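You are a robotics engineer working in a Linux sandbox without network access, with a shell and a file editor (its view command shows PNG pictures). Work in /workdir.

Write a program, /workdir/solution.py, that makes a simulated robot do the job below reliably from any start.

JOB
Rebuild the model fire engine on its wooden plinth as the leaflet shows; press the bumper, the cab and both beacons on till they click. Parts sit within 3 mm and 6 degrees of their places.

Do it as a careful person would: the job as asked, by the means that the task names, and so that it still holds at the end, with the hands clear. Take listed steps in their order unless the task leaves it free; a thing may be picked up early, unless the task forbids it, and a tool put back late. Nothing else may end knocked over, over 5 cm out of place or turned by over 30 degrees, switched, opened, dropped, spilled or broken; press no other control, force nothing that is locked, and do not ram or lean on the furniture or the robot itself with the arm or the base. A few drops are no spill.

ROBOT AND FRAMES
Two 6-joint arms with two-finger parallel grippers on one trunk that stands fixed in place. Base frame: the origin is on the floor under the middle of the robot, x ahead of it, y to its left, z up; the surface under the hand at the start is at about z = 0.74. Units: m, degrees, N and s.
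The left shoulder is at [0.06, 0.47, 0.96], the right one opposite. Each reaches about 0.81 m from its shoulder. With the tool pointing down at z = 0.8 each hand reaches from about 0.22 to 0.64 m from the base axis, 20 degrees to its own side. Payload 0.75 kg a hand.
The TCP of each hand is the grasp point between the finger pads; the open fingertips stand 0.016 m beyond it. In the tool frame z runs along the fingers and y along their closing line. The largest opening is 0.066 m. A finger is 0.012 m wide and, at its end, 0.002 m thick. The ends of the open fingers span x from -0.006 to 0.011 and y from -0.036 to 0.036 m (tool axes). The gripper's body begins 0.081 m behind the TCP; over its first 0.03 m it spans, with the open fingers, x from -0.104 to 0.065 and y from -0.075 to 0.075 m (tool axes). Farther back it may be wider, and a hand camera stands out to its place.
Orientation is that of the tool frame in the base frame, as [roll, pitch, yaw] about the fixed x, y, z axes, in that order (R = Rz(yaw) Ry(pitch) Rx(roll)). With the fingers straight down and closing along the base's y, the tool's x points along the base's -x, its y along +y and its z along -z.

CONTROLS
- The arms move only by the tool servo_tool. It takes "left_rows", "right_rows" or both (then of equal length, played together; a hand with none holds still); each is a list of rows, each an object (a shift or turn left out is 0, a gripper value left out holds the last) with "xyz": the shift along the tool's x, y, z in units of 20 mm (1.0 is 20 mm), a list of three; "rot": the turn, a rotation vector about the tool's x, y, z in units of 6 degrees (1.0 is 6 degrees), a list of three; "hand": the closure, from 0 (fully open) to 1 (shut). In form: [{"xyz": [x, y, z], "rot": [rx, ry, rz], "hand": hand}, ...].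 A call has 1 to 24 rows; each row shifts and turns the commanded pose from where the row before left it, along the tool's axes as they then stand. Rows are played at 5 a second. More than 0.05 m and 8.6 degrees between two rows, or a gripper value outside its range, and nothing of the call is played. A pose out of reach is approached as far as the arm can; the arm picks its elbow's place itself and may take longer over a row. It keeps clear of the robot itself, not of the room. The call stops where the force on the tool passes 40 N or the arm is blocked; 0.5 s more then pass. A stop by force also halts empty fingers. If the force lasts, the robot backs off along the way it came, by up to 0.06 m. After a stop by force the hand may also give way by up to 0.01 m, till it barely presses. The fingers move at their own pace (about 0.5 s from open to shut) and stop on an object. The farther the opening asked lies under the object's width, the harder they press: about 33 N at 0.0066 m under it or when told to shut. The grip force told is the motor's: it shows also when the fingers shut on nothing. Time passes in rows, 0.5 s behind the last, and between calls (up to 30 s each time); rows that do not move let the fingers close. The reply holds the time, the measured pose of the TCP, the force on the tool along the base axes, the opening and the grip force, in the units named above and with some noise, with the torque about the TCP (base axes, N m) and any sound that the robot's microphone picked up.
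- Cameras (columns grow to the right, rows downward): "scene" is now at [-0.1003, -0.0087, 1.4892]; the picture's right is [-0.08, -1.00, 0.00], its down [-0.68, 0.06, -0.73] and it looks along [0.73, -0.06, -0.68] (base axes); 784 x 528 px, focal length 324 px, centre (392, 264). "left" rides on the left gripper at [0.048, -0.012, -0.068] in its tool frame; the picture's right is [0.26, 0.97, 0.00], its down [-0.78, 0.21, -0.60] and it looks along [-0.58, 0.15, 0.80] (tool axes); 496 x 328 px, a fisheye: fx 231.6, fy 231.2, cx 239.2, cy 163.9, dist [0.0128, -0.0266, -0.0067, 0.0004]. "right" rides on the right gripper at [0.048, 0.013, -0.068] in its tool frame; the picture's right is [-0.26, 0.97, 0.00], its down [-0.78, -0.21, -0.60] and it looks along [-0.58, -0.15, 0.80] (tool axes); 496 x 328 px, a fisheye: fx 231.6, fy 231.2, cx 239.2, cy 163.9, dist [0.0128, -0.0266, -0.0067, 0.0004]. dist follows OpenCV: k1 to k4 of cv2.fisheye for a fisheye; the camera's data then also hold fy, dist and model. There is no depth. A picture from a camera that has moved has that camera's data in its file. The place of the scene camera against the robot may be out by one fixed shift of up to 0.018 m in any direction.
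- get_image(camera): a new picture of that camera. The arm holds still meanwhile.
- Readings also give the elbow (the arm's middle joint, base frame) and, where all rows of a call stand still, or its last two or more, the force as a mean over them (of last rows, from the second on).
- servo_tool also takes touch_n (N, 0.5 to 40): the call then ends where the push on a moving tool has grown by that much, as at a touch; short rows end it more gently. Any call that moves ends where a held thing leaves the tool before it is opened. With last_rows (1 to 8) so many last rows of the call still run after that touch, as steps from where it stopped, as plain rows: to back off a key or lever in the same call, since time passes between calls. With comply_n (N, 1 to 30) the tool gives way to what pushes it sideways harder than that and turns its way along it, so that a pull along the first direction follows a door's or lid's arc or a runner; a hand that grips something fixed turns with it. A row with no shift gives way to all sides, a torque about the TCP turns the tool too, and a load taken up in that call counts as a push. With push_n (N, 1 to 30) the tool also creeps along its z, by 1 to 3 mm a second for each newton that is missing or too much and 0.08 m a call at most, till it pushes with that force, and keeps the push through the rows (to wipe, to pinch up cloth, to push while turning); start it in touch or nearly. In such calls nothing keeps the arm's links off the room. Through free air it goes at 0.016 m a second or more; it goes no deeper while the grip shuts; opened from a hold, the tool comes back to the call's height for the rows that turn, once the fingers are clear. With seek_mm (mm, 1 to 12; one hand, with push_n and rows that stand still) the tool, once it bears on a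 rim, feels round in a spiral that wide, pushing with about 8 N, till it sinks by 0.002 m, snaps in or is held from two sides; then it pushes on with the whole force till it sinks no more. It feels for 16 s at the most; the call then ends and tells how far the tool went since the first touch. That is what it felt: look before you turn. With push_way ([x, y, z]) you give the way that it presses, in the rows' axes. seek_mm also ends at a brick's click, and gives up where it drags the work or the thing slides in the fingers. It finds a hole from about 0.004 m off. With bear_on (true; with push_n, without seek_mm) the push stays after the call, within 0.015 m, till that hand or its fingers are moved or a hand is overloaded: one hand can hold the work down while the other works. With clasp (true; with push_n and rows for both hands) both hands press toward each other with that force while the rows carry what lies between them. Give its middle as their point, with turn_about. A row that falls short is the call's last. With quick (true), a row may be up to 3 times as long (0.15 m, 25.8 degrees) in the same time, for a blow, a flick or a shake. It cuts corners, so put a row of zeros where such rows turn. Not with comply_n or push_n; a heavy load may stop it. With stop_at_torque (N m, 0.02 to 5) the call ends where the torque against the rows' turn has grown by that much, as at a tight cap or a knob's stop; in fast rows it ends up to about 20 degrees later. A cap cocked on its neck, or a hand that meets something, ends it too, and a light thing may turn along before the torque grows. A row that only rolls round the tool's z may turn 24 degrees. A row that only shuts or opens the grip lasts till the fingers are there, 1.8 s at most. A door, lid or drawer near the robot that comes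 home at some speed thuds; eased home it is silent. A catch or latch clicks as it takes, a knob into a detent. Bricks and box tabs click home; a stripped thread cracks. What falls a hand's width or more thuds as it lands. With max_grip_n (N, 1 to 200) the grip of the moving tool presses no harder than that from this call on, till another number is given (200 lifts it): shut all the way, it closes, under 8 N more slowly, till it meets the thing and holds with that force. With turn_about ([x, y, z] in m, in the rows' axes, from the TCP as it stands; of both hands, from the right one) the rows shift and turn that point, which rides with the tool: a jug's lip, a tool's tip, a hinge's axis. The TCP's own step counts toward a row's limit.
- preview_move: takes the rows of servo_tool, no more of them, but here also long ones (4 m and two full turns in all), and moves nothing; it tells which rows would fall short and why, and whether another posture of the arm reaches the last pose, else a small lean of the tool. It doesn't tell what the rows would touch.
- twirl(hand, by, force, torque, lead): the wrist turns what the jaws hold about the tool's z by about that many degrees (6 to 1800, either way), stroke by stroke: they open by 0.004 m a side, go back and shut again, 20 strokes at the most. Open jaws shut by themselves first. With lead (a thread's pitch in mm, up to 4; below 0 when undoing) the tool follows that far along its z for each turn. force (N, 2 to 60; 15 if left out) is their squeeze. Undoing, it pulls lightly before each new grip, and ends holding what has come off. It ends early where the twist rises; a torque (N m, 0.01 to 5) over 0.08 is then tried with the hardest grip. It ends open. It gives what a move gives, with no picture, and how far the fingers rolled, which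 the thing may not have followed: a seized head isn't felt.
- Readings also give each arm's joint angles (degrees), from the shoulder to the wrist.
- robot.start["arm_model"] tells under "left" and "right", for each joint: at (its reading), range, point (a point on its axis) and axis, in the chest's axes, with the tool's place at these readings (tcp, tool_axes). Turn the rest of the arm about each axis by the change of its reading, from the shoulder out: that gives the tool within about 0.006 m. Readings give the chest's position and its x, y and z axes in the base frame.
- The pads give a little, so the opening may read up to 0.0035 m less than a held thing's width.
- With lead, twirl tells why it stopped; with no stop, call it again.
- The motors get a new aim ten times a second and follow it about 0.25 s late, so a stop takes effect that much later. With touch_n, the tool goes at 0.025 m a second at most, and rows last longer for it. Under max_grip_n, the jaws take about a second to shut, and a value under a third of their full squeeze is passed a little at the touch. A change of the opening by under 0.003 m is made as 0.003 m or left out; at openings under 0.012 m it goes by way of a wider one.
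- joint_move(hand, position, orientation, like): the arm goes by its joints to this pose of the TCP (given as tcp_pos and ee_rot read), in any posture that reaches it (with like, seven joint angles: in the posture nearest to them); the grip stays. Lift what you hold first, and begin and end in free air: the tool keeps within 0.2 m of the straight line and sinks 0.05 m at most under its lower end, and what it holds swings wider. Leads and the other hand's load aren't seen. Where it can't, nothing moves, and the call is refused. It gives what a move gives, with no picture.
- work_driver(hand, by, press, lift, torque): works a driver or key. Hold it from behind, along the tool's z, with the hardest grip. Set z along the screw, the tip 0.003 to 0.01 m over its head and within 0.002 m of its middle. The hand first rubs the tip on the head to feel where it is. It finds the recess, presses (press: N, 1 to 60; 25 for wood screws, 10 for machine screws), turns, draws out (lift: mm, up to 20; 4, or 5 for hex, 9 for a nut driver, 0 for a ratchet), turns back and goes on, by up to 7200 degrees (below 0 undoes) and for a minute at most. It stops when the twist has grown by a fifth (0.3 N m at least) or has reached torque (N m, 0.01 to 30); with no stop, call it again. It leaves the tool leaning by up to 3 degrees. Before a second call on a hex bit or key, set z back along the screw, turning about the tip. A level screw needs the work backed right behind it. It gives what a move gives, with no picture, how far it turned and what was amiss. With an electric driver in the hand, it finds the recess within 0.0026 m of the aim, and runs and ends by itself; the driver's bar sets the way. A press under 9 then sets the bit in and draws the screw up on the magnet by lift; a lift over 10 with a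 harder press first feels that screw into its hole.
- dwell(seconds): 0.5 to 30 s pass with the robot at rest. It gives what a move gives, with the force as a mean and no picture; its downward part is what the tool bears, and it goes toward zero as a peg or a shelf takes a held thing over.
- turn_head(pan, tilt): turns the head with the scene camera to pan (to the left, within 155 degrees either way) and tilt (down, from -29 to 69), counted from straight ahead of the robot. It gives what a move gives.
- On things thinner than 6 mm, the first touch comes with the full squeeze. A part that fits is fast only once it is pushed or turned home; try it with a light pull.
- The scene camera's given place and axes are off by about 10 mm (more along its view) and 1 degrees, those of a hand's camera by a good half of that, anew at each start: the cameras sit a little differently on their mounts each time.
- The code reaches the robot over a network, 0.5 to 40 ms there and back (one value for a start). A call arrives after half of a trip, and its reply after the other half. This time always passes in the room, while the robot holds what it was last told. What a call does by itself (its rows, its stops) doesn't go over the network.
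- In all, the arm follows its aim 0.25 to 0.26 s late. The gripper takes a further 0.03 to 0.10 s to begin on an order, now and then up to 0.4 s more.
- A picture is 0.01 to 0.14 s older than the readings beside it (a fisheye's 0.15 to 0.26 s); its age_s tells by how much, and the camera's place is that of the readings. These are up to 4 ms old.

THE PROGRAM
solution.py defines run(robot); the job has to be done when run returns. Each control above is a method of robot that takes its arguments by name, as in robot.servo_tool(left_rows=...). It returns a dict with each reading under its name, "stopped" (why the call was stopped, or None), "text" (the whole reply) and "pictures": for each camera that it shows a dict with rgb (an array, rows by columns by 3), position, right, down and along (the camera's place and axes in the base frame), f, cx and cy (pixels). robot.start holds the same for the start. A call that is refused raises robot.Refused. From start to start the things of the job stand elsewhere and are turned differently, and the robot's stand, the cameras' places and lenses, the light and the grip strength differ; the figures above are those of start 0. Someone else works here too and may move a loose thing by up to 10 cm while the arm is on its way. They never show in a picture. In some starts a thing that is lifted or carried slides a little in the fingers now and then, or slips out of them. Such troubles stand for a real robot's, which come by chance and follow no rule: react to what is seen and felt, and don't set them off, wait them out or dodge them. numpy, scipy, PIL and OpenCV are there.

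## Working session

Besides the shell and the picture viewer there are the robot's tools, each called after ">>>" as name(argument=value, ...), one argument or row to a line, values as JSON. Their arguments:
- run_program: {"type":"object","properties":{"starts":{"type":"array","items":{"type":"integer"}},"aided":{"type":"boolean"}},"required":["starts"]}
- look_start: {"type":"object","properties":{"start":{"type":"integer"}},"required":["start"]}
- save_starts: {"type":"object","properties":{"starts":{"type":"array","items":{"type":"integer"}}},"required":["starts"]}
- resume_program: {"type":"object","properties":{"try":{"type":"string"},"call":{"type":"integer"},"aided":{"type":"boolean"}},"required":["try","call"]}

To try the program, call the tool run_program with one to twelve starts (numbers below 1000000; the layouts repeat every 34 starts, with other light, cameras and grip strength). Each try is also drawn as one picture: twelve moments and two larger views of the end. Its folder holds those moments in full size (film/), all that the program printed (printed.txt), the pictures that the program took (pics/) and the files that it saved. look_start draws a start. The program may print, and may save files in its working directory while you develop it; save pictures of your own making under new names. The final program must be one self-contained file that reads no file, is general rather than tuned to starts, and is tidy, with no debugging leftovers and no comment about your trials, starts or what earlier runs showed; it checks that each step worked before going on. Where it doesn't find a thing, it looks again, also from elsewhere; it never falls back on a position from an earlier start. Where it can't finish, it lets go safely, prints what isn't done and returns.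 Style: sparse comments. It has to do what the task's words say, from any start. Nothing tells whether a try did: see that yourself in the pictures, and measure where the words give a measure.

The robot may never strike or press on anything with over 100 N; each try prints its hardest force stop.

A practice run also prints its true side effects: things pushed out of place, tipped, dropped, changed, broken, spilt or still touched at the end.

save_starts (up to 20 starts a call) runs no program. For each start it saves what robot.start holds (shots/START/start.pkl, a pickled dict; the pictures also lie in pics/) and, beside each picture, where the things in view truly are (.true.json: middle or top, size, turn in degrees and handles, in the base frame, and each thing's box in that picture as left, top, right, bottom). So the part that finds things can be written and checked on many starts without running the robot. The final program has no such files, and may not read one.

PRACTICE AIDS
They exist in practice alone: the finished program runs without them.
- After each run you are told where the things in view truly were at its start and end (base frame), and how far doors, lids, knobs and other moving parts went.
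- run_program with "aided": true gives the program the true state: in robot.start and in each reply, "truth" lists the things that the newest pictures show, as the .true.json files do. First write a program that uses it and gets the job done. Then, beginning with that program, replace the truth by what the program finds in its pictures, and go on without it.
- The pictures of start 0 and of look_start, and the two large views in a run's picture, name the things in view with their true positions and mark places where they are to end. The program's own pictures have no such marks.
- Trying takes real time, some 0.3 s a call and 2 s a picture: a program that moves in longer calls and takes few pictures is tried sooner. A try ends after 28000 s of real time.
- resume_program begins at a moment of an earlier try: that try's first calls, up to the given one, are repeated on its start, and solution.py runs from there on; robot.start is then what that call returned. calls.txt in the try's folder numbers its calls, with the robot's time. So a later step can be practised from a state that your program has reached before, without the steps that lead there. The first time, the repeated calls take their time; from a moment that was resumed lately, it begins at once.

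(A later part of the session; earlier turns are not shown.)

```bash
cd /workdir && cat v2.py | head -40; cat src/b_qkit.py | sed -n 1,135p
```

```text
# whole pictures with overlays: v2.py run:n[:r] ...
from dev import *
ims=[]; runs={}
for a in sys.argv[1:]:
    d,n=a.split(':')[:2]; d=d.replace('_','_start'); r=runs[d]=runs.get(d) or Run(d)
    ims.append(cv2.resize(r.show(int(n),2,only=() if a.count(':')>1 else None),(793,524),interpolation=cv2.INTER_AREA) if len(sys.argv)>3 and not os.environ.get('BIG') else r.show(int(n),2,only=() if a.count(':')>1 else None))
ims+=[0*ims[0]]*(-len(ims)%2)
cv2.imwrite('v/a.png',np.vstack([np.hstack(ims[i:i+2]) for i in range(0,len(ims),2)])[:,:,::-1])


def pin(x, y, z, r=2.5, h=7.3):
    return lathe(CREAM, (x, y, z), ((r, 0), (r, h - 2.3), (r - 1.2, h)), sides=12)


def peg(x, y, z, half, h):
    return block(CREAM, (x - half, x + half), (y - half, y + half), (z - 1, z + h))


def hole(x, y, r=2.7):
    return lathe(BLACK, (x, y, 0), ((r, -0.05), (r, 0.5)), sides=8)


def sides(*solids):
    """These solids and their mirror images in y."""
    return [(paint, points * [1, s, 1], *top) for paint, points, *top in solids for s in (1, -1)]


def ends(*solids):
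    """These solids and their mirror images in x."""
    return [(paint, points * [s, 1, 1], *top) for paint, points, *top in solids for s in (1, -1)]


def chassis_solids():
    plinth = np.vstack([block(WOOD, 196, 55.3, (0, 16.3))[1], block(WOOD, 193.8, 53.1, (16.3, 18.4))[1]])
    mudguard = np.array([(-106 + 20.4 * np.cos(a), y, 36 + 20.4 * np.sin(a))
                         for a in np.linspace(0.1, np.pi - 0.1, 12) for y in (30.3, 39)])
    pins = [(-163.5, 14, 31), (-118.2, 12, 36), (-82, 16, 36), (-57, 9, 48.2), (-26, 9, 64), (8, 28, 64), (72, 28, 64)]
    return [(WOOD, plinth), block(RED, (-40.3, 171), 38.8, (35.5, 64), GREY), block(GREY, (-72, -39), 28, (32, 48.2)),
            block(BLACK, (-150, -71), 28, (32, 36)), block(BLACK, (-172.5, -152.5), 24, (27, 31)),
            block(GREY, (170, 182.4), 36.5, (34, 36)), peg(130.2, 0, 64, 4.65, 7.8),
            *sides((RED, mudguard), lathe(BLACK, (128, 0, 36), ((17.5, 28), (17.5, 39.4)), 1, 24),
                   lathe(BLACK, (-106, 0, 36), ((17.5, 30.4), (17.5, 39.1)), 1, 24), *(pin(*p) for p in pins))]


def bumper_solids():
    return [prism(MIRROR, ((-11.1, 0.01), (-8.3, 38.1), (11.5, 38.1)), (0, 10.9)),
            block(CREAM, (-5.6, 0.9), 21, (10, 11.1)), peg(0.7, -30.2, 10.9, 1.8, 5.7), *sides(hole(0.9, 14)),
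            *(pin(x, y, 10.9, 2.1, 6.4) for x, y in ((6.3, 9.1), (6.3, -9.1), (0.8, 30.2)))]


def panel_solids():
    return [block(RED, 4.1, 19.7, (0, 19.7), CHROME), block(CHROME, (-4.4, -3), 5, (3.9, 16.4)),
            *sides(block(CHROME, (-4.6, -3), (6.9, 19.5), (8.2, 15.6)), hole(0, 9.1, 2.3))]


def siren_solids():
    return [block(MIRROR, (-5.2, 6.4), 5.8, (0, 7)), lathe(RED, (0, 0, 13.3), ((4, -7.5), (5, -6)), 0),
            lathe(CHROME, (0, 0, 13.3), ((5.7, -6.1), (5.7, -0.6), (3.3, 6.3), (0.6, 8)), 0), hole(0.6, 0, 2.3)]


def bell_solids():
    return [lathe(BRASS, (0, 0, 0), rings) for rings in (((6.4, 0), (6.4, 1.9), (5.4, 4.3)),
            ((5.4, 3.3), (5.4, 9.8), (4, 13.4)), ((1.5, 12.4), (1.5, 16.7)))]


def interior_solids():
    wheel = apply(pose((-10.7, -11.1, 26.2), ry(0.8)), lathe(CREAM, (0, 0, 0), ((6.2, -0.6), (6.2, 0.6)))[1])
    return [block(BLACK, (-21.5, -16.2), 20.6, (0, 24.4)), block(BLACK, (-21.4, -4), 20.5, (0, 3.9)),
            block(SEAT, (-5.1, 18.2), 21.8, (0, 12.5)), block(SEAT, (15.2, 21.1), 21.6, (11.5, 33.6)), (CREAM, wheel)]


def cab_solids():
    def ring(front, z):
        half = [(front + 8 - 8 * np.cos(a), 20.7 + 8 * np.sin(a)) for a in np.linspace(0, np.pi / 2, 4)]
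        return [(x, s * y, z) for x, y in half + [(36.6, 28.7)] for s in (1, -1)]

    screen = np.array([(x + d, y, z) for x, z in ((-37.1, 28), (-34.4, 50)) for d in (-0.1, 1) for y in (-21, 21)])
    return [(RED, np.array(ring(-37.5, 0) + ring(-37.5, 24.7) + ring(-34, 53.7))), (GLASS, screen),
            block(GLASS, (-27.5, -4.7), 28.8, (28, 50)), block(GLASS, (1.1, 24.5), 28.8, (28, 50)),
            block(GLASS, (35, 36.7), 17.5, (32.4, 46.9)), *sides(pin(-9.8, 16.1, 53.7, 2.3, 6.7))]


def beacon_solids():
    return [lathe(AMBER, (0, 0, 0), ((5.6, 3.5), (5.6, 10.3), (4.5, 12.6), (2.7, 13.9))),
            lathe(CHROME, (0, 0, 0), ((5.9, 0), (5.9, 3.5)))]


def cradle_solids():
    return [block(RED, 5.9, 15.8, (0, 25.6)), *sides(block(RED, 5.9, (8.7, 15.8), (0, 37.9)), hole(0, 9))]


def cover_solids():
    return [block(GREY, 12.9, 16, (0, 25.9)), *sides(hole(0, 9)),
            *(block(BLACK, 8.9, 16.1, (z - 0.8, z + 0.8)) for z in (8.5, 14.2, 19.9))]


def ladder_solids():
    return [*sides(block(YELLOW, 51.8, (5.4, 7.5), (8.8, 14))), *ends(block(RED, (26.5, 37.5), 6.5, (0, 7.3))),
            *(block(YELLOW, (8.1 * k - 0.8, 8.1 * k + 0.8), 5.9, (10.3, 11.9)) for k in range(-6, 7))]


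def locker_solids():
    return [block(GREY, 45.1, 7.9, (0, 13.8)), *ends(block(BLACK, (19.6, 24.8), 8, (7.5, 10.8)), hole(32, 0))]


def turret_solids():
    return [lathe(GREY, (0, 0, 0), ((24, 0), (24, 7.3)), sides=32), block(RED, 10.6, 10.6, (6, 25.6)),
            pin(0, 0, 25.6, 3.1, 7.6)]


def main_boom_solids():
    return [block(WHITE, 97.2, 7.9, (0, 13.7)), lathe(RED, (85.3, 0, 6.5), ((5.6, -8.3), (5.6, 8.3)), 1),
            block(BLACK, (-59.3, 67.2), 8, (1.3, 12.6)), pin(-85.6, 0, 13.7), pin(45.2, 0, 13.7), hole(85.1, 0, 3.3)]


def basket_boom_solids():
    return [block(WHITE, (-114, 84.7), 6.9, (0, 11.8)), block(WHITE, (84, 114.8), 10.9, (0, 2.8)),
            peg(100.9, 0, 2.8, 3.2, 6.8), lathe(BLACK, (-106.2, 0, 5.8), ((5.2, -7.3), (5.2, 7.3)), 1),
            block(BLACK, (-88, 74.8), 7, (1.5, 10.7)), hole(-102.3, 0), hole(28.5, 0)]


def basket_solids():
    walls = [block(RED, 11.8, 17.9, (0, 9))]
    for paint, z in ((RED, (0, 24.5)), (WHITE, (24.5, 26))):
        walls += ends(block(paint, (10.1, 11.9), 18, z)) + sides(block(paint, 11.9, (16.2, 18), z))
    return walls


ROUND = 24
PAD = np.array([3.9, 0, 13.5])
FAN = np.array([pose(R=ry(a) @ rz(b)) @ pose(-PAD) for a in np.arange(0, 360, 7.5) * DEG for b in (0, np.pi)])


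def fan(at, axis):
    """The tool poses, from all round, whose jaws close on this point along this axis."""
    y, x = np.eye(3)["xy".index(axis)], np.eye(3)["yx".index(axis)]
    return pose(at, np.stack([x, y, np.cross(x, y)], 1)) @ FAN


def upper_side(T):
    """The axis of a thing at T that points up most nearly."""
    return np.sign(T[2, :3]) * np.eye(3)[np.abs(T[2, :3]).argmax()]
```

```bash
cd /workdir && ls runs/037_start145/pics | sed -n '58,66p' && ./py v2.py 037_145:60 037_145:61 037_145:65 037_145:66 && sed -n '/^STEPS/,$p' src/b_qkit.py && sed -n '/^CHASSIS/,/^STEPS/p' src/b_qkit.py | head -50
```

```text
110_left.png
114_left.json
114_left.png
117_left.json
117_left.png
124_right.json
124_right.png
131_left.json
131_left.png
STEPS = [
    ("bumper", Kind("bumper", bumper_solids(), [("x", 22.6, [(0.2, 0, 9), (0.2, 0, 10.5)])], press=(-1.5, 0, 11),
                    weak=[("y", 22.4, (6.3, 0, 13))] + [(axis, width, (0.8, y, z)) for y in (-30.2, 30.2)
                                                        for axis, width, z in (("x", 21, 8.5), ("x", 3.6, 13), ("y", 3.6, 13))]),
     "chassis", (-164.4, 0, 31)),
    ("headlight panel", Kind("panel", panel_solids(), [("y", 39.4, [(0, 0, 13)]), ("x", 8.4, [(0, 0, 13)])],
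                             mouths=[6.4], mistakes=[pose(R=rz(np.pi))]),
     "bumper", (6.3, 0, 10.9)),
    ("siren", Kind("siren", siren_solids(), [("y", 11.6, [(-1, 0, 12), (-2.5, 0, 14)]), ("x", 15, [(0.6, 0, 11)])],
                   mouths=[5.7], play=0.7, mistakes=[pose(R=rz(k * np.pi / 4)) for k in range(1, 8)]), "bumper", (0.1, -30.2, 10.9)),
    ("bell", Kind("bell", bell_solids(), [("y", 11.6, [(0, 0, 9)])], ROUND, [6.4]),
     "bumper", (0.8, 30.2, 10.9)),
    ("interior", INTERIOR, "chassis", (-121.7, 0, 36)),
    ("cab", Kind("cab", cab_solids(), [("y", 57.4, [(5, 0, 40), (5, 0, 46)])], press=(0, 0, 53.7), mouths=[34, 7.3]),
     "chassis", (-113, 0, 36)),
    ("left beacon", BEACON, "cab", (-9.8, -16.1, 53.7)),
    ("right beacon", BEACON, "cab", (-9.8, 16.1, 53.7)),
    ("engine cover", Kind("cover", cover_solids(), [("y", 32, [(0, 0, 17), (0, 0, 22)]), ("x", 25.8, [(0, 0, 17)])], 2),
     "chassis", (-57, 0, 48.2)),
    ("cradle", Kind("cradle", cradle_solids(), [("y", 31.6, [(0, 0, 24), (0, 0, 31)]), ("x", 11.8, [(0, 0, 18)])], 2),
     "chassis", (-26, 0, 64)),
    ("ladder", Kind("ladder", ladder_solids(), [("y", 15, [(0, 0, 9), (15, 0, 9), (-15, 0, 9)])], 2,
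                    mistakes=[pose((8.1, 0, 0)), pose((-8.1, 0, 0))], weak=[("y", 15, (x, 0, 10.5)) for x in (-40, -25, 25, 40)]),
     "chassis", (40, 28, 64)),
    ("locker", Kind("locker", locker_solids(), [("y", 15.8, [(0, 0, 7.5), (12, 0, 9), (-12, 0, 9)])], 2,
                    weak=[("y", 15.8, (x, 0, 9)) for x in (-36, 36)]),
     "chassis", (40, -28, 64)),
    ("turret", Kind("turret", turret_solids(), [("y", 21.2, [(0, 0, 16), (0, 0, 20)])], 4, [7.8], play=0.7,
                    mistakes=[pose(R=rz(k * np.pi / 6)) for k in (1, 2)]),
     "chassis", (130.2, 0, 64)),
    ("main boom", Kind("main boom", main_boom_solids(), [("y", 15.8, [(0, 0, 7), (20, 0, 8), (-20, 0, 8)])], mouths=[12.3, 7.6],
                       weak=[("y", 15.8, (x, 0, 8)) for x in (-60, 60)]),
     "chassis", (45.1, 0, 89.6)),
    ("basket boom", Kind("basket boom", basket_boom_solids(), [("y", 13.8, [(-20, 0, 6.5), (0, 0, 7.5), (-40, 0, 7.5)])],
                         tail=(-80, 0, 11.8), weak=[("y", 13.8, (x, 0, 7.5)) for x in (-75, 50)]),
     "main boom", (16.7, 0, 14.6)),
    ("basket", Kind("basket", basket_solids(), [("y", 36, [(0, 0, 15), (0, 0, 20)]), ("x", 23.8, [(0, 0, 17)])], 2, [6.8], play=0.7),
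     "basket boom", (100.9, 0, 2.8)),
]
PARTS = [kind for _, kind, *_ in STEPS]

# The leaflet's stand, the wall beside the table, and the robot's own foot (in the base frame).
SHEET = np.array([137, 211, 269.0])
EASEL = Shape([(WHITE, np.array([(x, s * SHEET[1], z) for x, z in ((0, 0), SHEET[::2], (176, 0)) for s in (1, -1)]))], 4)
WALL = Shape([block(WHITE, (-500, 700), (-650, -555), (-8, 600))], 8)
FOOT = Shape([block(BLACK, (-200, 182), 620, (700, 836))], 8)

# The gripper in its tool frame; a finger's y counts outward from its pad.
FINGER = Shape([
    (BLACK, np.array([(x, y, 16) for x in (-1.1, 8.9) for y in (0, 1.7)]
                     + [(x, y, -36) for x in (-19.6, 18.9) for y in (5, 25)])),
    (BLACK, np.array([(x, y, z) for x, z in ((18.9, -36), (31, -45), (36, -54), (36, -75), (-33, -75), (-19.6, -36))
                      for y in (5 - 0.09 * (z + 36), 27)]))])
FINGERTIP = Shape(FINGER.solids[:1])
BODY = Shape([(BLACK, np.vstack([block(BLACK, 19, 75, (-90, -80))[1], block(BLACK, (-26, 29), 75, (-104, -96))[1]])),
              block(BLACK, (-104, -20), 24, (-175, -84)), block(BLACK, (20, 66), 26, (-100, -64)),
              block(BLACK, 40, 40, (-240, -100))], 4)


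def finger_poses(tool, opening):
    return [tool @ pose((0, s * opening / 2, 0), np.diag([1, s, 1])) for s in (1, -1)]
CHASSIS = Kind("chassis", chassis_solids(), [("y", 110, [(0, 0, 10)])])
CHASSIS.rests = CHASSIS.rests[:1]
BEACON = Kind("beacon", beacon_solids(), [("y", 11.4, [(0, 0, 6.5), (0, 0, 8.5)])], ROUND, [6.7], press=(0, 0, 13.9))
INTERIOR = Kind("interior", interior_solids(), [("x", 42.6, [(0, 0, 20)]), ("y", 43.2, [(18, 0, 25)])])

# What goes where, in the leaflet's order: name, kind, the thing that carries it, its seat on that.
STEPS = [
```

View /workdir/v/a.png

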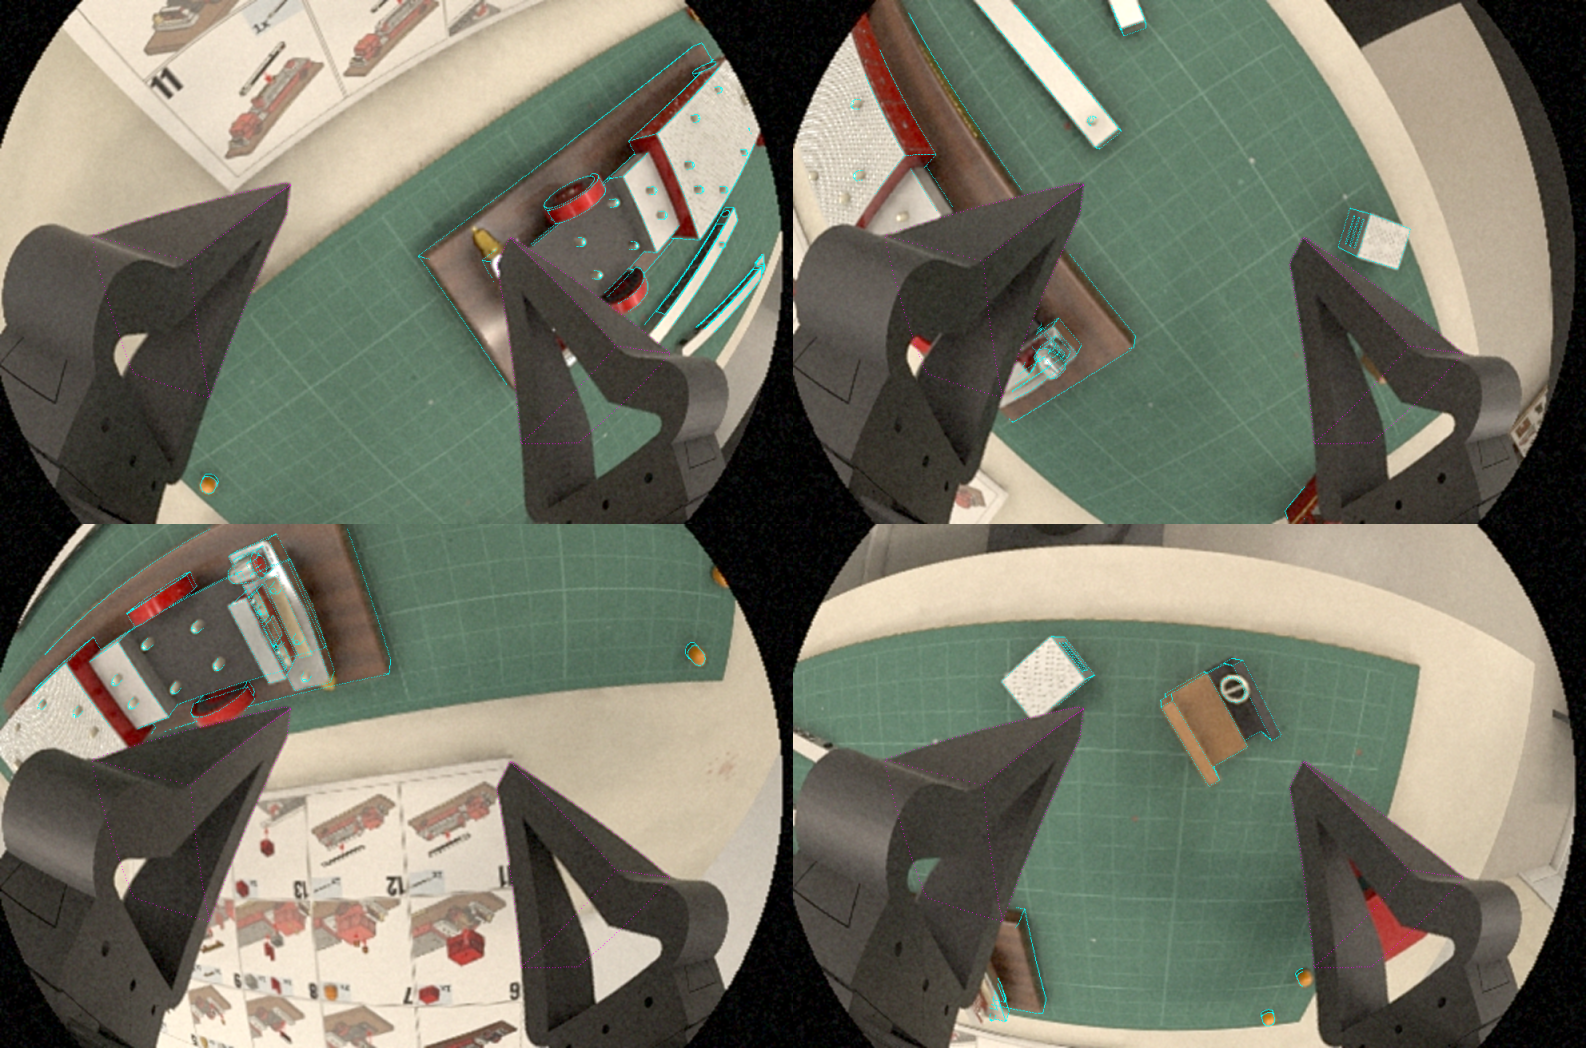

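```bash
cd /workdir && cat > /tmp/b3.py <<'E'
import pickle,glob,numpy as np
n_runs=0
for f in sorted(glob.glob('/workdir/runs/0*/log.pkl')):
    try: L=pickle.load(open(f,'rb'))['log']
    except Exception as e: continue
    n_runs+=1
    for i,(n,k,r) in enumerate(L):
        if r.get('stopped') and 'left the tool' in r['stopped']:
            s='left' if 'left_rows' in k else 'right'
            j=max(j for j in range(i) if L[j][1].get('max_grip_n'))
            g=L[j][2]; 
            print(f.split('/')[-2],i,r['stopped'][:22],'of',len(k[s+'_rows']),'calls since grip',i-j,'dt %.1f'%(r['time']-g['time']),'from',g[s+'_tcp_pos'],'to',r[s+'_tcp_pos'],'w',g[s+'_gripper_width'],'nth grip',sum(1 for x in L[:i] if x[1].get('max_grip_n')), r.get('heard'))
print(n_runs)
E
./py /tmp/b3.py | cut -c1-260
```

```text
017_start10 2118 stopped in row 5 (righ of 14 calls since grip 4 dt 4.5 from [0.3445, -0.0765, 0.7691] to [0.3387, -0.0778, 0.8885] w 0.0133 nth grip 21 None
019_start72 239 stopped in row 4 (righ of 17 calls since grip 6 dt 6.0 from [0.5857, -0.1451, 0.7804] to [0.5839, -0.1442, 0.8878] w 0.0022 nth grip 1 NoneTraceback (most recent call last):
  File "/tmp/b3.py", line 10, in <module>
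    j=max(j for j in range(i) if L[j][1].get('max_grip_n'))
ValueError: max() iterable argument is empty
```

```bash
cd /workdir && sed -i "s/j=max(j for j in range(i) if L\[j\]\[1\].get('max_grip_n'))/j=max([j for j in range(i) if L[j][1].get('max_grip_n')]+[i-1])/" /tmp/b3.py && ./py /tmp/b3.py | cut -c1-260; grep -l "slipped out" runs/*/notes.txt
```

```text
017_start10 2118 stopped in row 5 (righ of 14 calls since grip 1 dt 2.1 from [0.3431, -0.0774, 0.7916] to [0.3387, -0.0778, 0.8885] w 0.0133 nth grip 21 None
runs/017_start10/notes.txt
runs/019_start72/notes.txt
runs/020_start73/notes.txt
runs/022_start122/notes.txt
runs/035_start137/notes.txt
runs/037_start145/notes.txtTraceback (most recent call last):
  File "/tmp/b3.py", line 12, in <module>
    print(f.split('/')[-2],i,r['stopped'][:22],'of',len(k[s+'_rows']),'calls since grip',i-j,'dt %.1f'%(r['time']-g['time']),'from',g[s+'_tcp_pos'],'to',r[s+'_tcp_pos'],'w',g[s+'_gripper_width'],'nth grip',sum(1 for x in L[:i] if x[1].get('max_grip_n')), r.get('heard'))
                                                                                                                  ~^^^^^^^^
KeyError: 'time'
```

```bash
cd /workdir && cat > /tmp/b3.py <<'E'
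import pickle,glob,numpy as np
for d in '017_start10 019_start72 020_start73 022_start122 035_start137 037_start145'.split():
    L=pickle.load(open('/workdir/runs/%s/log.pkl'%d,'rb'))['log']
    N=[l for l in open('/workdir/runs/%s/notes.txt'%d) if 'slipped out' in l]
    for l in N:
        i=int(l[1:l.index(']')]); print(d,l.strip())
        for j in range(i-8,i):
            n,k,r=L[j]
            if n!='servo_tool': continue
            s='left' if 'left_rows' in k else 'right'
            print('   ',j,len(k[s+'_rows']),k.get('max_grip_n'),r['time'],r[s+'_tcp_pos'],r[s+'_gripper_width'],str(r['stopped'])[:60],r.get('heard'))
E
./py /tmp/b3.py | cut -c1-200
```

```text
017_start10 [2120] TROUBLE basket boom the basket boom slipped out
    2112 1 None 2062.2 [0.3453, -0.0771, 0.7694] 0.032 None None
    2113 1 None 2062.9 [0.3452, -0.077, 0.7694] 0.032 None None
    2114 2 25 2064.9 [0.3445, -0.0765, 0.7691] 0.0133 None None
    2117 4 None 2067.3 [0.3431, -0.0774, 0.7916] 0.0133 None None
    2118 14 None 2069.4 [0.3387, -0.0778, 0.8885] 0.0 stopped in row 5 (right hand): the held thing left the tool; None
    2119 1 None 2070.1 [0.3388, -0.0778, 0.8885] 0.0 None None
019_start72 [241] TROUBLE bumper the bumper slipped out
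    233 2 25 595.1 [0.5857, -0.1451, 0.7804] 0.0022 None None
    236 4 None 597.6 [0.5859, -0.1455, 0.8049] 0.0022 None None
    239 17 None 601.1 [0.5839, -0.1442, 0.8878] 0.0 stopped in row 4 (right hand): the held thing left the tool; None
    240 1 None 601.9 [0.585, -0.1459, 0.888] 0.0 None None
020_start73 [522] TROUBLE bell the bell slipped out
    514 1 None 745.5 [0.5871, 0.303, 0.7683] 0.032 None None
    515 1 None 746.2 [0.5874, 0.3029, 0.7687] 0.032 None None
    516 2 25 747.8 [0.588, 0.3026, 0.77] 0.0122 None None
    519 4 None 750.3 [0.5872, 0.303, 0.7931] 0.0122 None None
    520 24 None 753.5 [0.4916, 0.1808, 0.8429] 0.0 stopped in row 10 (left hand): the held thing left the tool; None
    521 1 None 754.2 [0.4917, 0.1807, 0.843] 0.0 None None
020_start73 [800] TROUBLE cab the cab slipped out
    792 1 None 1093.1 [0.3143, -0.0268, 0.799] 0.066 None None
    793 1 None 1093.8 [0.3141, -0.0275, 0.7984] 0.066 None None
    794 1 None 1094.6 [0.314, -0.0277, 0.7983] 0.066 None None
    795 2 25 1095.9 [0.3136, -0.0274, 0.7984] 0.0575 None None
    798 4 None 1099.2 [0.3127, -0.0278, 0.8219] 0.0163 stopped in row 4 (right hand): the held thing left the tool; None
    799 1 None 1100.0 [0.3127, -0.0278, 0.8219] 0.0 None None
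022_start122 [395] TROUBLE interior the interior slipped out
    387 1 None 524.6 [0.3674, 0.1953, 0.7802] 0.0591 None None
    388 1 None 525.3 [0.3673, 0.1944, 0.7791] 0.0591 None None
    389 1 None 526.1 [0.3663, 0.1939, 0.7791] 0.0591 None None
    390 2 25 527.9 [0.3675, 0.194, 0.7795] 0.042 None None
    393 4 None 531.0 [0.3664, 0.1957, 0.8033] 0.0 stopped in row 4 (left hand): the held thing left the tool;  None
    394 1 None 531.8 [0.3664, 0.1957, 0.8033] 0.0 None None
035_start137 [518] TROUBLE bell the bell slipped out
    510 24 None 903.6 [0.5916, 0.1697, 0.859] 0.0118 None None
    511 24 None 909.1 [0.6022, 0.1161, 0.8553] 0.0118 None None
    512 10 None 911.8 [0.6083, 0.0951, 0.8371] 0.0118 None None
    516 1 None 916.4 [0.6088, 0.0947, 0.817] 0.0 stopped in row 1 (left hand): the held thing left the tool;  thud
    517 1 None 917.3 [0.6088, 0.0947, 0.817] 0.0 None None
037_start145 [354] TROUBLE bell the bell slipped out
    346 1 None 480.1 [0.6427, 0.1246, 0.7606] 0.0195 None None
    347 2 25 481.2 [0.6433, 0.1251, 0.7608] 0.0112 None None
    350 4 None 483.8 [0.6441, 0.1255, 0.7851] 0.0112 None None
    351 24 None 489.4 [0.6209, 0.1201, 0.8583] 0.0112 None None
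    352 24 None 492.1 [0.61, 0.1154, 0.8564] 0.0 stopped in row 11 (left hand): the held thing left the tool; None
    353 1 None 492.9 [0.6102, 0.116, 0.8566] 0.0 None None
```

```bash
cd /workdir && cat src/a_geom.py src/e_fit.py; sed -n 1,75p src/c_pic.py
```

```text
"""Builds the model fire engine on its plinth, step by step as the leaflet shows.

Lengths are in mm, angles in radians, poses are 4 x 4 matrices. The world frame lies in the
middle of the work board's top; the board's printed grid tells where a hand camera truly is.
"""
import contextlib
import copy
import functools
import itertools
from collections import Counter

import cv2
import numpy as np
from scipy.optimize import linear_sum_assignment
from scipy.spatial import ConvexHull, KDTree
from scipy.spatial.transform import Rotation

DEG = np.pi / 180
UP = np.array([0.0, 0.0, 1.0])


# Geometry

def rx(a):
    c, s = np.cos(a), np.sin(a)
    return np.array([[1, 0, 0], [0, c, -s], [0, s, c]])


def ry(a):
    c, s = np.cos(a), np.sin(a)
    return np.array([[c, 0, s], [0, 1, 0], [-s, 0, c]])


def rz(a):
    c, s = np.cos(a), np.sin(a)
    return np.array([[c, -s, 0], [s, c, 0], [0, 0, 1]])


def pose(p=(0, 0, 0), R=None):
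    T = np.eye(4)
    T[:3, 3] = p
    if R is not None:
        T[:3, :3] = R
    return T


def inv(T):
    return pose(-T[:3, 3] @ T[:3, :3], T[:3, :3].T)


def apply(T, points):
    return np.asarray(points) @ T[:3, :3].T + T[:3, 3]


def turn(v):
    return cv2.Rodrigues(np.array(v, float))[0]


def tilt_to(v):
    """The least turn that makes this direction point up."""
    return turn(unit(np.cross(v, UP)) * np.arccos(min(v[2], 1))) if v[2] > -0.999 else rx(np.pi)


def rotvec(R):
    v = np.array([R[2, 1] - R[1, 2], R[0, 2] - R[2, 0], R[1, 0] - R[0, 1]]) / 2
    s, c = np.linalg.norm(v), (np.trace(R) - 1) / 2
    if c < -0.9:
        return Rotation.from_matrix(R).as_rotvec()
    return v * (np.arctan2(s, c) / s if s > 1e-12 else 1.0)


def nudge(T, x):
    """T shifted by x[:3] and turned about its own origin by x[3:], both in world axes."""
    return pose(T[:3, 3] + x[:3], turn(x[3:]) @ T[:3, :3])


def offset(A, B):
    """The nudge that takes B to A."""
    return np.r_[A[:3, 3] - B[:3, 3], rotvec(A[:3, :3] @ B[:3, :3].T)]


def raised(T, dz):
    return pose(T[:3, 3] + UP * dz, T[:3, :3])


def unit(v):
    return v / np.maximum(np.linalg.norm(v, axis=-1, keepdims=True), 1e-12)


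def wrap(a):
    return (a + np.pi) % (2 * np.pi) - np.pi


def spread(shift, angle):
    """Information matrix of a pose that is known to these mm and degrees."""
    return np.diag(np.r_[np.ones(3) * shift, np.ones(3) * angle * DEG] ** -2.0)


def thinned(n, most):
    return np.unique(np.linspace(0, n - 1, min(n, most)).astype(int))


class Shape:
    """A union of convex solids, each given as (paint, corner points[, paint of its top])."""

    def __init__(self, solids, step=1.0):
        self.solids = solids
        self.planes, self.paints, edges = [], [], []
        for number, (paint, points, *top) in enumerate(solids):
            hull = ConvexHull(points)
            eq = hull.equations
            same = (np.abs(eq[:, None] - eq[None]).max(2) < 1e-5).argmax(1)
            planes = eq[np.unique(same)]
            self.planes.append(planes)
            self.paints.append(np.where(planes[:, 2] > 0.7, top[0] if top else paint, paint))
            for i, j in itertools.product(range(len(eq)), range(3)):
                k = hull.neighbors[i, j]
                if i < k and same[i] != same[k]:
                    a, b = np.delete(hull.simplices[i], j)
                    edges.append((number, a, b, eq[i, :3], eq[k, :3]))
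        self.low = np.array([s[1].min(0) for s in solids])
        self.high = np.array([s[1].max(0) for s in solids])
        corners = np.vstack([s[1] for s in solids])
        self.corners = corners[ConvexHull(corners).vertices]
        self.middle = (self.low.min(0) + self.high.max(0)) / 2
        self.size = self.high.max(0) - self.low.min(0)
        self.radius = np.linalg.norm(self.corners - self.middle, axis=1).max()
        self.sample_edges(edges, step)
        sharp = self.edges[(self.edges[:, 6:9] * self.edges[:, 9:12]).sum(1) < 0.6, :3]
        self.probes = np.vstack([corners, sharp[::2]])
        self.aspects = {}

    def sample_edges(self, edges, step):
        rows = []
        for number, a, b, n1, n2 in edges:
            p, q = self.solids[number][1][[a, b]]
            length = np.linalg.norm(q - p)
            count = int(np.ceil(length / step - 0.2))
            rows += [np.r_[p + (q - p) * t, (q - p) / length, n1, n2, length / count, number, a, b, t]
                     for t in (np.arange(count) + 0.5) / max(count, 1)]
        rows = np.array(rows)
        p, n1, n2 = rows[:, :3], rows[:, 6:9], rows[:, 9:12]
        own = np.array([s[0] for s in self.solids])[rows[:, 13].astype(int)]
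        keep = self.paint_at(p + 0.02 * (n1 + n2)) == -1
        first, second = self.paint_at(p + 0.02 * (n1 - n2)), self.paint_at(p + 0.02 * (n2 - n1))
        keep &= (first != own) & (second != own)
        self.edges = rows[keep]

    def paint_at(self, points):
        paint = np.full(len(points), -1)
        for solid, planes, low, high in zip(self.solids, self.planes, self.low, self.high):
            i = np.flatnonzero(((points > low) & (points < high)).all(1))
            paint[i[(points[i] @ planes[:, :3].T + planes[:, 3] < 0).all(1)]] = solid[0]
        return paint

    def distance(self, points, within):
        """How far the points lie outside the shape, told up to 'within'."""
        best = np.full(len(points), float(within))
        near = np.flatnonzero((np.abs(points - self.middle) < self.size / 2 + within).all(1))
        for planes, low, high in zip(self.planes, self.low, self.high) if len(near) else ():
            p = points[near]
            box = np.maximum(low - p, p - high)
            i = np.flatnonzero(box.max(1) < within)
            if len(i):
                gap = (p[i] @ planes[:, :3].T + planes[:, 3]).max(1)
                gap = np.where(gap > 0, np.maximum(gap, np.linalg.norm(np.maximum(box[i], 0), axis=1)), gap)
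                best[near[i]] = np.minimum(best[near[i]], gap)
        return best

    def cast(self, eye, rays, up=UP):
        """Depth, paint and normal where unit rays from the eye first meet the shape."""
        depth, paint, normal = np.full(len(rays), np.inf), np.full(len(rays), -1), np.zeros((len(rays), 3))
        to = (self.low + self.high) / 2 - eye
        slack = (to ** 2).sum(1) - ((self.high - self.low) ** 2).sum(1) / 4
        near = (rays @ to.T >= np.sqrt(np.maximum(slack, 0))) | (slack < 0)
        for k in np.flatnonzero(near.any(0)):
            i, planes = np.flatnonzero(near[:, k]), self.planes[k]
            slope = rays[i] @ planes[:, :3].T + 1e-12
            t = -(planes[:, :3] @ eye + planes[:, 3]) / slope
            entry = np.where(slope < 0, t, -np.inf)
            face, first = entry.argmax(1), entry.max(1)
            hit = (first > 0) & (first < np.where(slope > 0, t, np.inf).min(1)) & (first < depth[i])
            i, face = i[hit], face[hit]
            depth[i], paint[i], normal[i] = first[hit], self.paints[k][face], planes[face, :3]
        return depth, np.where((paint == MIRROR) & (normal @ up > 0.7), CHROME, paint), normal

    def hides(self, eye, points):
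        d = points - eye
        length = np.linalg.norm(d, axis=1)
        return self.cast(eye, d / length[:, None])[0] < length - 0.3

    def aspect(self, T, eye, count):
        """Even samples of the surface that shows from about there: points, paints, the area of each."""
        key = (*np.rint(4 * unit((eye - T[:3, 3]) @ T[:3, :3] - self.middle)), *np.rint(T[2, :3]), count)
        if key not in self.aspects:
            toward = unit(np.array(key[:3]))
            long = np.eye(3)[np.argmax(self.size * np.sqrt(1.001 - toward ** 2))]
            axes = unit(np.array([np.cross(toward, long), np.cross(np.cross(toward, long), toward)]))
            eye = self.middle + toward * 8 * self.radius
            half = 1.1 * np.abs((self.corners - self.middle) @ axes.T).max(0)
            n = np.arange(int(1.5 * count))
            spots = np.c_[n * 0.618034 % 1, (n + 0.5) / len(n)] * 2 - 1
            rays = unit(self.middle + spots * half @ axes - eye)
            depth, paint, _ = self.cast(eye, rays, T[2, :3])
            hit = paint >= 0
            self.aspects[key] = eye + rays[hit] * depth[hit, None], paint[hit], 4 * half.prod() / len(n)
        return self.aspects[key]

    def outline(self, eye, most):
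        """The edge samples that show from the eye, and whether each lies on a contour."""
        e = self.edges
        sight = unit(eye - e[:, :3])
        a, b = (sight * e[:, 6:9]).sum(1), (sight * e[:, 9:12]).sum(1)
        contour = a * b < 0
        crease = ((e[:, 6:9] * e[:, 9:12]).sum(1) < 0.6) & (np.minimum(a, b) > 0)
        i = np.flatnonzero(contour | crease)
        i = i[thinned(len(i), 2 * most)]
        i = i[~self.hides(eye, e[i, :3] + 0.05 * (e[i, 6:9] + e[i, 9:12]))]
        return e[i], contour[i]


# Fitting shapes to pictures

ALIKE = 10.0  # so many neighbouring edge points err together


def edge_hits(pic, points, tangents, reach):
    """The picture's edges across these outline points.

    Gives which points show, how a point's motion moves it across its edge (px per mm),
    and the offsets and strengths of the three best edges near each.
    """
    moved = pic.project(points[:, None] + np.concatenate([np.zeros((len(points), 1, 3)), 0.01 * tangents[:, None],
                                                          np.tile(0.01 * np.eye(3), (len(points), 1, 1))], 1))
    uv, along = moved[:, 0], unit(moved[:, 1] - moved[:, 0])
    across = along[:, ::-1] * [1, -1]
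    slope = ((moved[:, 2:] - uv[:, None]) * across[:, None]).sum(2) * 100
    steps = np.arange(-reach - 1, reach + 1.1, 0.5)
    line = uv[:, None] + steps[:, None] * across[:, None]
    profile = sum(sample(pic.smooth, line + k * along[:, None]) for k in (-1.2, 0, 1.2)) / 3
    rise = np.linalg.norm(profile[:, 2:] - profile[:, :-2], axis=2)
    a, b, c = rise[:, :-2], rise[:, 1:-1], rise[:, 2:]
    peak = (b > a) & (b >= c) & pic.shows(line[:, 2:-2])
    strength = peak * np.clip((b - 1.5) / (12 + 0.08 * profile[:, 2:-2].mean(2)), 0, 1) ** 0.7
    place = steps[2:-2] + 0.25 * (a - c) / np.minimum(a - 2 * b + c, -1e-6) * peak
    best = np.argsort(-strength / (1 + (place / reach) ** 2), axis=1)[:, :3]
    return pic.shows(uv), slope, np.take_along_axis(place, best, 1), np.take_along_axis(strength, best, 1)


def solve_edges(J, places, strengths, prior, pull, scales):
    """The step that lays outline points on edges, its information, and each point's support."""
    x, i = np.zeros(J.shape[1]), np.arange(len(J))
    for scale in scales:
        r = places - (J @ x)[:, None]
        w = strengths / (1 + (r / scale) ** 2) ** 2
        k = w.argmax(1)
        info = J.T @ (J * w[i, k, None])
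        x = np.linalg.solve(info + prior, J.T @ (w[i, k] * places[i, k]) + prior @ pull)
    return x, info, (np.minimum(2 * strengths, 1) * np.exp(-(places - (J @ x)[:, None]) ** 2)).max(1)


def fit_shape(shape, T, views, prior, reaches=(4, 3, 2), anchor=None, most=260):
    """The pose near T at which the shape's outline lies on the pictures' edges.

    Each view is (picture, the shape's place on the thing that is fitted, what may hide it). The prior
    holds the pose to the anchor. Gives the pose, its information and the share of the outline that is met.
    """
    anchor = T if anchor is None else anchor
    info, share = np.zeros((6, 6)), 0.0
    for reach in reaches:
        rows = []
        for pic, place, screens in views:
            at, eye = T @ place, pic.T[:3, 3]
            edges = shape.outline(apply(np.linalg.inv(at), eye), most)[0]
            edges = edges[pic.shows(pic.project(apply(at, edges[:, :3])))]
            for screen, S in screens:
                edges = edges[~screen.hides(apply(inv(S), eye), apply(inv(S) @ at, edges[:, :3]))]
            if len(edges) >= 4:
                points = apply(at, edges[:, :3])
                _, slope, places, strengths = edge_hits(pic, points, edges[:, 3:6] @ at[:3, :3].T, reach)
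                rows.append((np.c_[slope, np.cross(points - T[:3, 3], slope)], places, strengths))
        if not rows:
            break
        J, places, strengths = (np.vstack(column) for column in zip(*rows))
        step, info, support = solve_edges(J, places, strengths, ALIKE * prior, offset(anchor, T),
                                          np.geomspace(0.6 * reach, max(0.6, 0.25 * reach), 5))
        T, share = nudge(T, step), float(support.mean())
    return T, info / ALIKE, share


# Pictures

BOARD = np.array([170.0, 440.0])
TABLE = -8.0
PITCH = 20.0


def sample(image, uv):
    """The image's values at these pixels, interpolated."""
    flat = uv.reshape(-1, 2).astype(np.float32)
    n = len(flat)
    padded = np.zeros((n // 1000 + 1, 1000, 2), np.float32)
    padded.reshape(-1, 2)[:n] = flat
    values = cv2.remap(image, padded, None, cv2.INTER_LINEAR, borderMode=cv2.BORDER_REPLICATE)
    return values.reshape(-1, *image.shape[2:])[:n].reshape(uv.shape[:-1] + image.shape[2:])


def blur(image, sigma):
    return cv2.GaussianBlur(image, (0, 0), sigma)


def grown(mask, by):
    kernel = cv2.getStructuringElement(cv2.MORPH_ELLIPSE, (2 * abs(by) + 1,) * 2)
    return (cv2.dilate if by > 0 else cv2.erode)(mask.astype(np.uint8), kernel) > 0


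@functools.cache
def pixel_grid(width, height):
    return np.stack(np.meshgrid(np.arange(width), np.arange(height)), 2).astype(np.float32)


class Picture:
    def __init__(self, data):
        self.rgb = np.asarray(data["rgb"], np.float32)
        self.f = np.array([data["f"], data.get("fy", data["f"])])
        self.centre = np.array([data["cx"], data["cy"]])
        self.dist = data["dist"] if data.get("model") == "fisheye" else None
        u, _, v = np.linalg.svd(np.stack([data["right"], data["down"], data["along"]], 1))
        self.told = pose(1000 * np.array(data["position"]), u @ v)
        self.T = self.told
        self.smooth = blur(self.rgb, 0.7)
        h, w = self.rgb.shape[:2]
        self.pixels = pixel_grid(w, h)
        self.free = np.zeros((h, w), bool)
        self.free[3:-3, 3:-3] = True
        if self.dist is not None:
            self.free &= np.linalg.norm(self.pixels - [w / 2, h / 2], axis=2) < 0.475 * w
        self.frame = self.free
        soft = blur(self.rgb, 1.5)
        self.green = (soft[..., 1] > 1.12 * soft[..., 0]) & (soft[..., 1] > np.maximum(soft[..., 2], 20))

    def seen_from(self, T, free=None):
        other = copy.copy(self)
        other.T, other.free = T, self.free if free is None else free
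        return other

    def bend(self, t):
        k, s = self.dist, t * t
        return 1 + s * (k[0] + s * (k[1] + s * (k[2] + s * k[3])))

    def pixel(self, local):
        if self.dist is None:
            scale = 1 / np.maximum(local[..., 2], 1e-3)
        else:
            r = np.maximum(np.hypot(local[..., 0], local[..., 1]), 1e-9)
            t = np.minimum(np.arctan2(r, local[..., 2]), 1.3)
            scale = t * self.bend(t) / r
        return local[..., :2] * scale[..., None] * self.f + self.centre

    def ray(self, uv):
        xy = (uv - self.centre) / self.f
        if self.dist is None:
            return unit(np.concatenate([xy, np.ones_like(xy[..., :1])], -1))
```

```bash
cd /workdir && cat dev.py; ./py - <<'E'
import pickle
L=pickle.load(open('/workdir/runs/037_start145/log.pkl','rb'))['log']
for n,k,r in L[356:]:
    for t in r.get('truth') or []:
        if 'bell' in t['name']: print(t); raise SystemExit
E
```

```text
import os
os.environ['OPENBLAS_NUM_THREADS']='1'
import glob,pickle,sys,time,json
from util import montage,lastrun,loadlog
def note(*a): pass
for f in sorted(glob.glob('/workdir/src/[a-w]_*.py')): exec(compile(open(f).read(),f,'exec'))
np.set_printoptions(suppress=True,linewidth=200,precision=2)
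SHO={'left':np.array([60,470,960.]),'right':np.array([60,-470,960.])}
def readpose(r,h): return pose(1000*np.array(r[h+'_tcp_pos']),Rotation.from_euler('xyz',r[h+'_ee_rot'],degrees=True).as_matrix())
def fmt(x): return str(np.r_[x[:3],x[3:]/DEG].round(2))
KINDS={k.name:k for k in [CHASSIS]+[s[1] for s in STEPS]}
class Run:
    def __init__(s,d):
        s.d=d if os.path.isdir(d) else '/workdir/runs/'+d; D=pickle.load(open(s.d+'/log.pkl','rb')); s.log,s.extra=D['log'],D['extra']; s.shots={x['n']:x for x in D['shots']}
        s.data={p['n']:(c,p) for _,_,r in s.log for c,p in (r.get('pictures') or {}).items()}
        s.files=sorted((f for f in glob.glob(s.d+'/pics/*.png') if '/000_' not in f),key=lambda f:int(os.path.basename(f).split('_')[0]))
    def pic(s,n,mask=True):
        c,p=s.data[n]; pic=Picture(dict(p,rgb=cv2.imread(s.files[n-1])[:,:,::-1].copy())); pic.n=n
        if n in s.shots:
            x=s.shots[n]; pic.T=x['T']; pic.opening=x['opening']; pic.side=c
            pic.mount=[y for y in s.shots.values() if y['side']==c][-1]['mount']
            if mask:
                a=Arm.__new__(Arm); a.mount=pic.mount; a.finger_margin=3; a.mask_fingers(pic)
        return pic
    def show(s,n,sc=2,only=None):
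        from mfit import wire
        pic=s.pic(n,False); x=s.shots.get(n); im=cv2.resize((255*np.clip(pic.rgb/255*1.15,0,1)**.7).astype(np.uint8),None,fx=sc,fy=sc,interpolation=cv2.INTER_CUBIC)
        if not x or only==(): return im
        tool=pic.T@inv(pic.mount)
        for F in finger_poses(tool,x['opening']): im=wire(pic,FINGERTIP,F,sc,im=im,col=(255,0,255)) if np.linalg.det(F)>0 else wire(pic,Shape([(0,FINGER.solids[0][1]*[1,-1,1])]),F@np.diag([1,-1,1,1]),sc,im=im,col=(255,0,255))
        pic=s.pic(n)
        for k,T in x['things']:
            if x['load'] and k==x['load'][0] or only and k not in only: continue
            if apply(inv(pic.T),T[:3,3])[2]>-50: im=wire(pic,KINDS[k].shape,T,sc,im=im)
        if x['load']: im=wire(pic,KINDS[x['load'][0]].shape,tool@x['load'][1],sc,im=im,col=(255,255,0))
        return im
def appraised(r,ns):
    pics=[r.pic(n) for n in ns]
    for side in ('left','right'):
        a=Arm.__new__(Arm); a.mats=[]; some=[p for p in pics if p.side==side]
        if some: a.appraise(*some)
    return pics
def scene_at(r,n,skip=()):
    sc=Scene(); sc.things.append(Thing(EASEL,r.extra['easel']))
    sc.things+=[Thing(KINDS[k].shape,T,KINDS[k]) for k,T in r.shots[n]['things'] if k not in skip]; return sc
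{'name': 'brass bell', 'centre': [0.606, 0.116, 0.772], 'size': [0.013, 0.013, 0.017], 'yaw': -81.0, 'tilt': 100, 'foot_top_z': [0.762, 0.781]}
```

```bash
cd /workdir && head -8 src/b_prim.py; sed -n 75,125p src/c_pic.py; grep -n "locker" runs/037_start174/notes.txt | head -30 | cut -c1-200
```

```text
# The kit. Every part has its origin under its middle, with -x toward the engine's front.

RED, AMBER, YELLOW, BRASS, CHROME, GREY, WHITE, CREAM, BLACK, SEAT, WOOD, GLASS, MAT, TOP = range(14)
MIRROR = -2  # flat chrome, which looks like the ground before it unless it faces up


            return unit(np.concatenate([xy, np.ones_like(xy[..., :1])], -1))
        t = r = np.clip(np.linalg.norm(xy, axis=-1, keepdims=True), 1e-9, 1.15)
        for _ in range(6):
            t = r / self.bend(t)
        return np.concatenate([unit(xy) * np.sin(t), np.cos(t)], -1)

    def project(self, points):
        return self.pixel(apply(inv(self.T), points))

    def on_level(self, uv, z=0.0, at=None):
        T = self.T if at is None else at
        d = self.ray(uv) @ T[:3, :3].T
        return T[:3, 3] + d * ((z - T[2, 3]) / np.minimum(d[..., 2:], -1e-3))

    def shows(self, uv):
        h, w = self.free.shape
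        return self.free[np.clip(np.rint(uv[..., 1]).astype(int), 0, h - 1),
                         np.clip(np.rint(uv[..., 0]).astype(int), 0, w - 1)]

    def covered(self, solids, T):
        """The pixels that these solids cover when they stand at T."""
        mask = np.zeros(self.free.shape, np.uint8)
        for _, points, *_ in solids:
            local = apply(inv(self.T) @ T, points)
            if len(local) <= 16:
                t = np.linspace(0, 1, 12)[:, None, None, None]
                local = (local[:, None] * t + local[None] * (1 - t)).reshape(-1, 3)
            local = local[local[:, 2] > 0.2 * np.linalg.norm(local, axis=1)]
            if len(local) >= 3:
                cv2.fillConvexPoly(mask, cv2.convexHull(np.rint(self.pixel(local) * 8).astype(np.int32)), 1, shift=3)
        return mask > 0


def grid_marks(pic):
    """Points on the board's printed lines: their rays, the normals of their planes of sight, weights."""
    region = grown(grown(pic.green, 1), -4) & pic.free
    if region.sum() < 1500:
        return None
    g = blur(np.log(pic.rgb.sum(2) + 10), 1.25)
    gx, gy, xx, xy, yy = (cv2.Sobel(g, cv2.CV_32F, i, j) / (8 if i + j == 1 else 4)
                          for i, j in ((1, 0), (0, 1), (2, 0), (1, 1), (0, 2)))
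    ridge = np.maximum(np.hypot((xx - yy) / 2, xy) - (xx + yy) / 2, 0)
    angle = 0.5 * np.arctan2(blur(-2 * xy * ridge, 2.5), blur((yy - xx) * ridge, 2.5))
    nx, ny = np.cos(angle), np.sin(angle)
    curve = -(xx * nx * nx + 2 * xy * nx * ny + yy * ny * ny)
    along = xx * ny * ny - 2 * xy * nx * ny + yy * nx * nx
    floor = max(0.003, 4.5 * np.median(np.abs(along[region])))
    shift = (gx * nx + gy * ny) / np.maximum(curve, 1e-6)
    m = region & (np.abs(shift) < 0.55) & (curve > floor)
    if m.sum() < 150:
        return None
8:[78] find 20 missing [] [('cover', ([-28., 125.,  13.]), (1.59), (0.11)), ('basket boom', ([-109.,  -15.,    6.]), (1.78), (0.17)), ('locker', ([ 298., -307.,   -1.]), (1.46), (0.19)), ('beacon', ([
545:[1164] CKPT locker
546:[1164] PLAN locker right cost 10.8 width 26.9 opening 42.9 [ 299.01 -306.85   -1.08] -> False False [ 0.41  0.47 -0.79]
561:[1204] CKPT locker
562:[1204] PLAN locker right cost 0.2 width 15.8 opening 32.0 [-38.64 -60.02   6.93] -> [ 48.2  -81.33  63.95] True [-0. -0. -1.]
566:[1208] TROUBLE locker things have been moved
567:[1209] CKPT locker
570:[1212] PLAN locker right cost 0.3 width 15.8 opening 32.0 [-38.46 -60.68   6.93] -> [ 48.2  -81.33  63.95] True [ 0.  0. -1.]
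791:[1504] TROUBLE locker the locker doesn't find its pins
798:[1524] CKPT locker
799:[1524] PLAN locker right cost 0.2 width 15.8 opening 32.0 [-39.56 -59.32   6.93] -> [ 48.43 -80.21  63.9 ] True [ 0. -0. -1.]
1080:[1864] TROUBLE locker the locker doesn't find its pins
1087:[1883] CKPT locker
1088:[1883] PLAN locker right cost 0.2 width 15.8 opening 32.0 [-40.6  -60.3    6.93] -> [ 48.52 -79.95  63.84] True [ 0. -0. -1.]
1382:[2255]    SITS locker 220 -0.08 -0.10 0.47 -0.00 -0.12 0.02 lead 0.80 there 0.47
1383:[2255]    RESULT locker 220 True TRUTH [-0.1  0.   0.6] yaw -0 tilt 0/0
1541:[2550]    SITS locker 254 -0.04 0.11 0.35 -0.07 -0.23 0.11 lead 0.95 there 0.47
1542:[2550]    RESULT locker 254 True TRUTH [0.8 0.7 0.6] yaw -0 tilt 0/0
```

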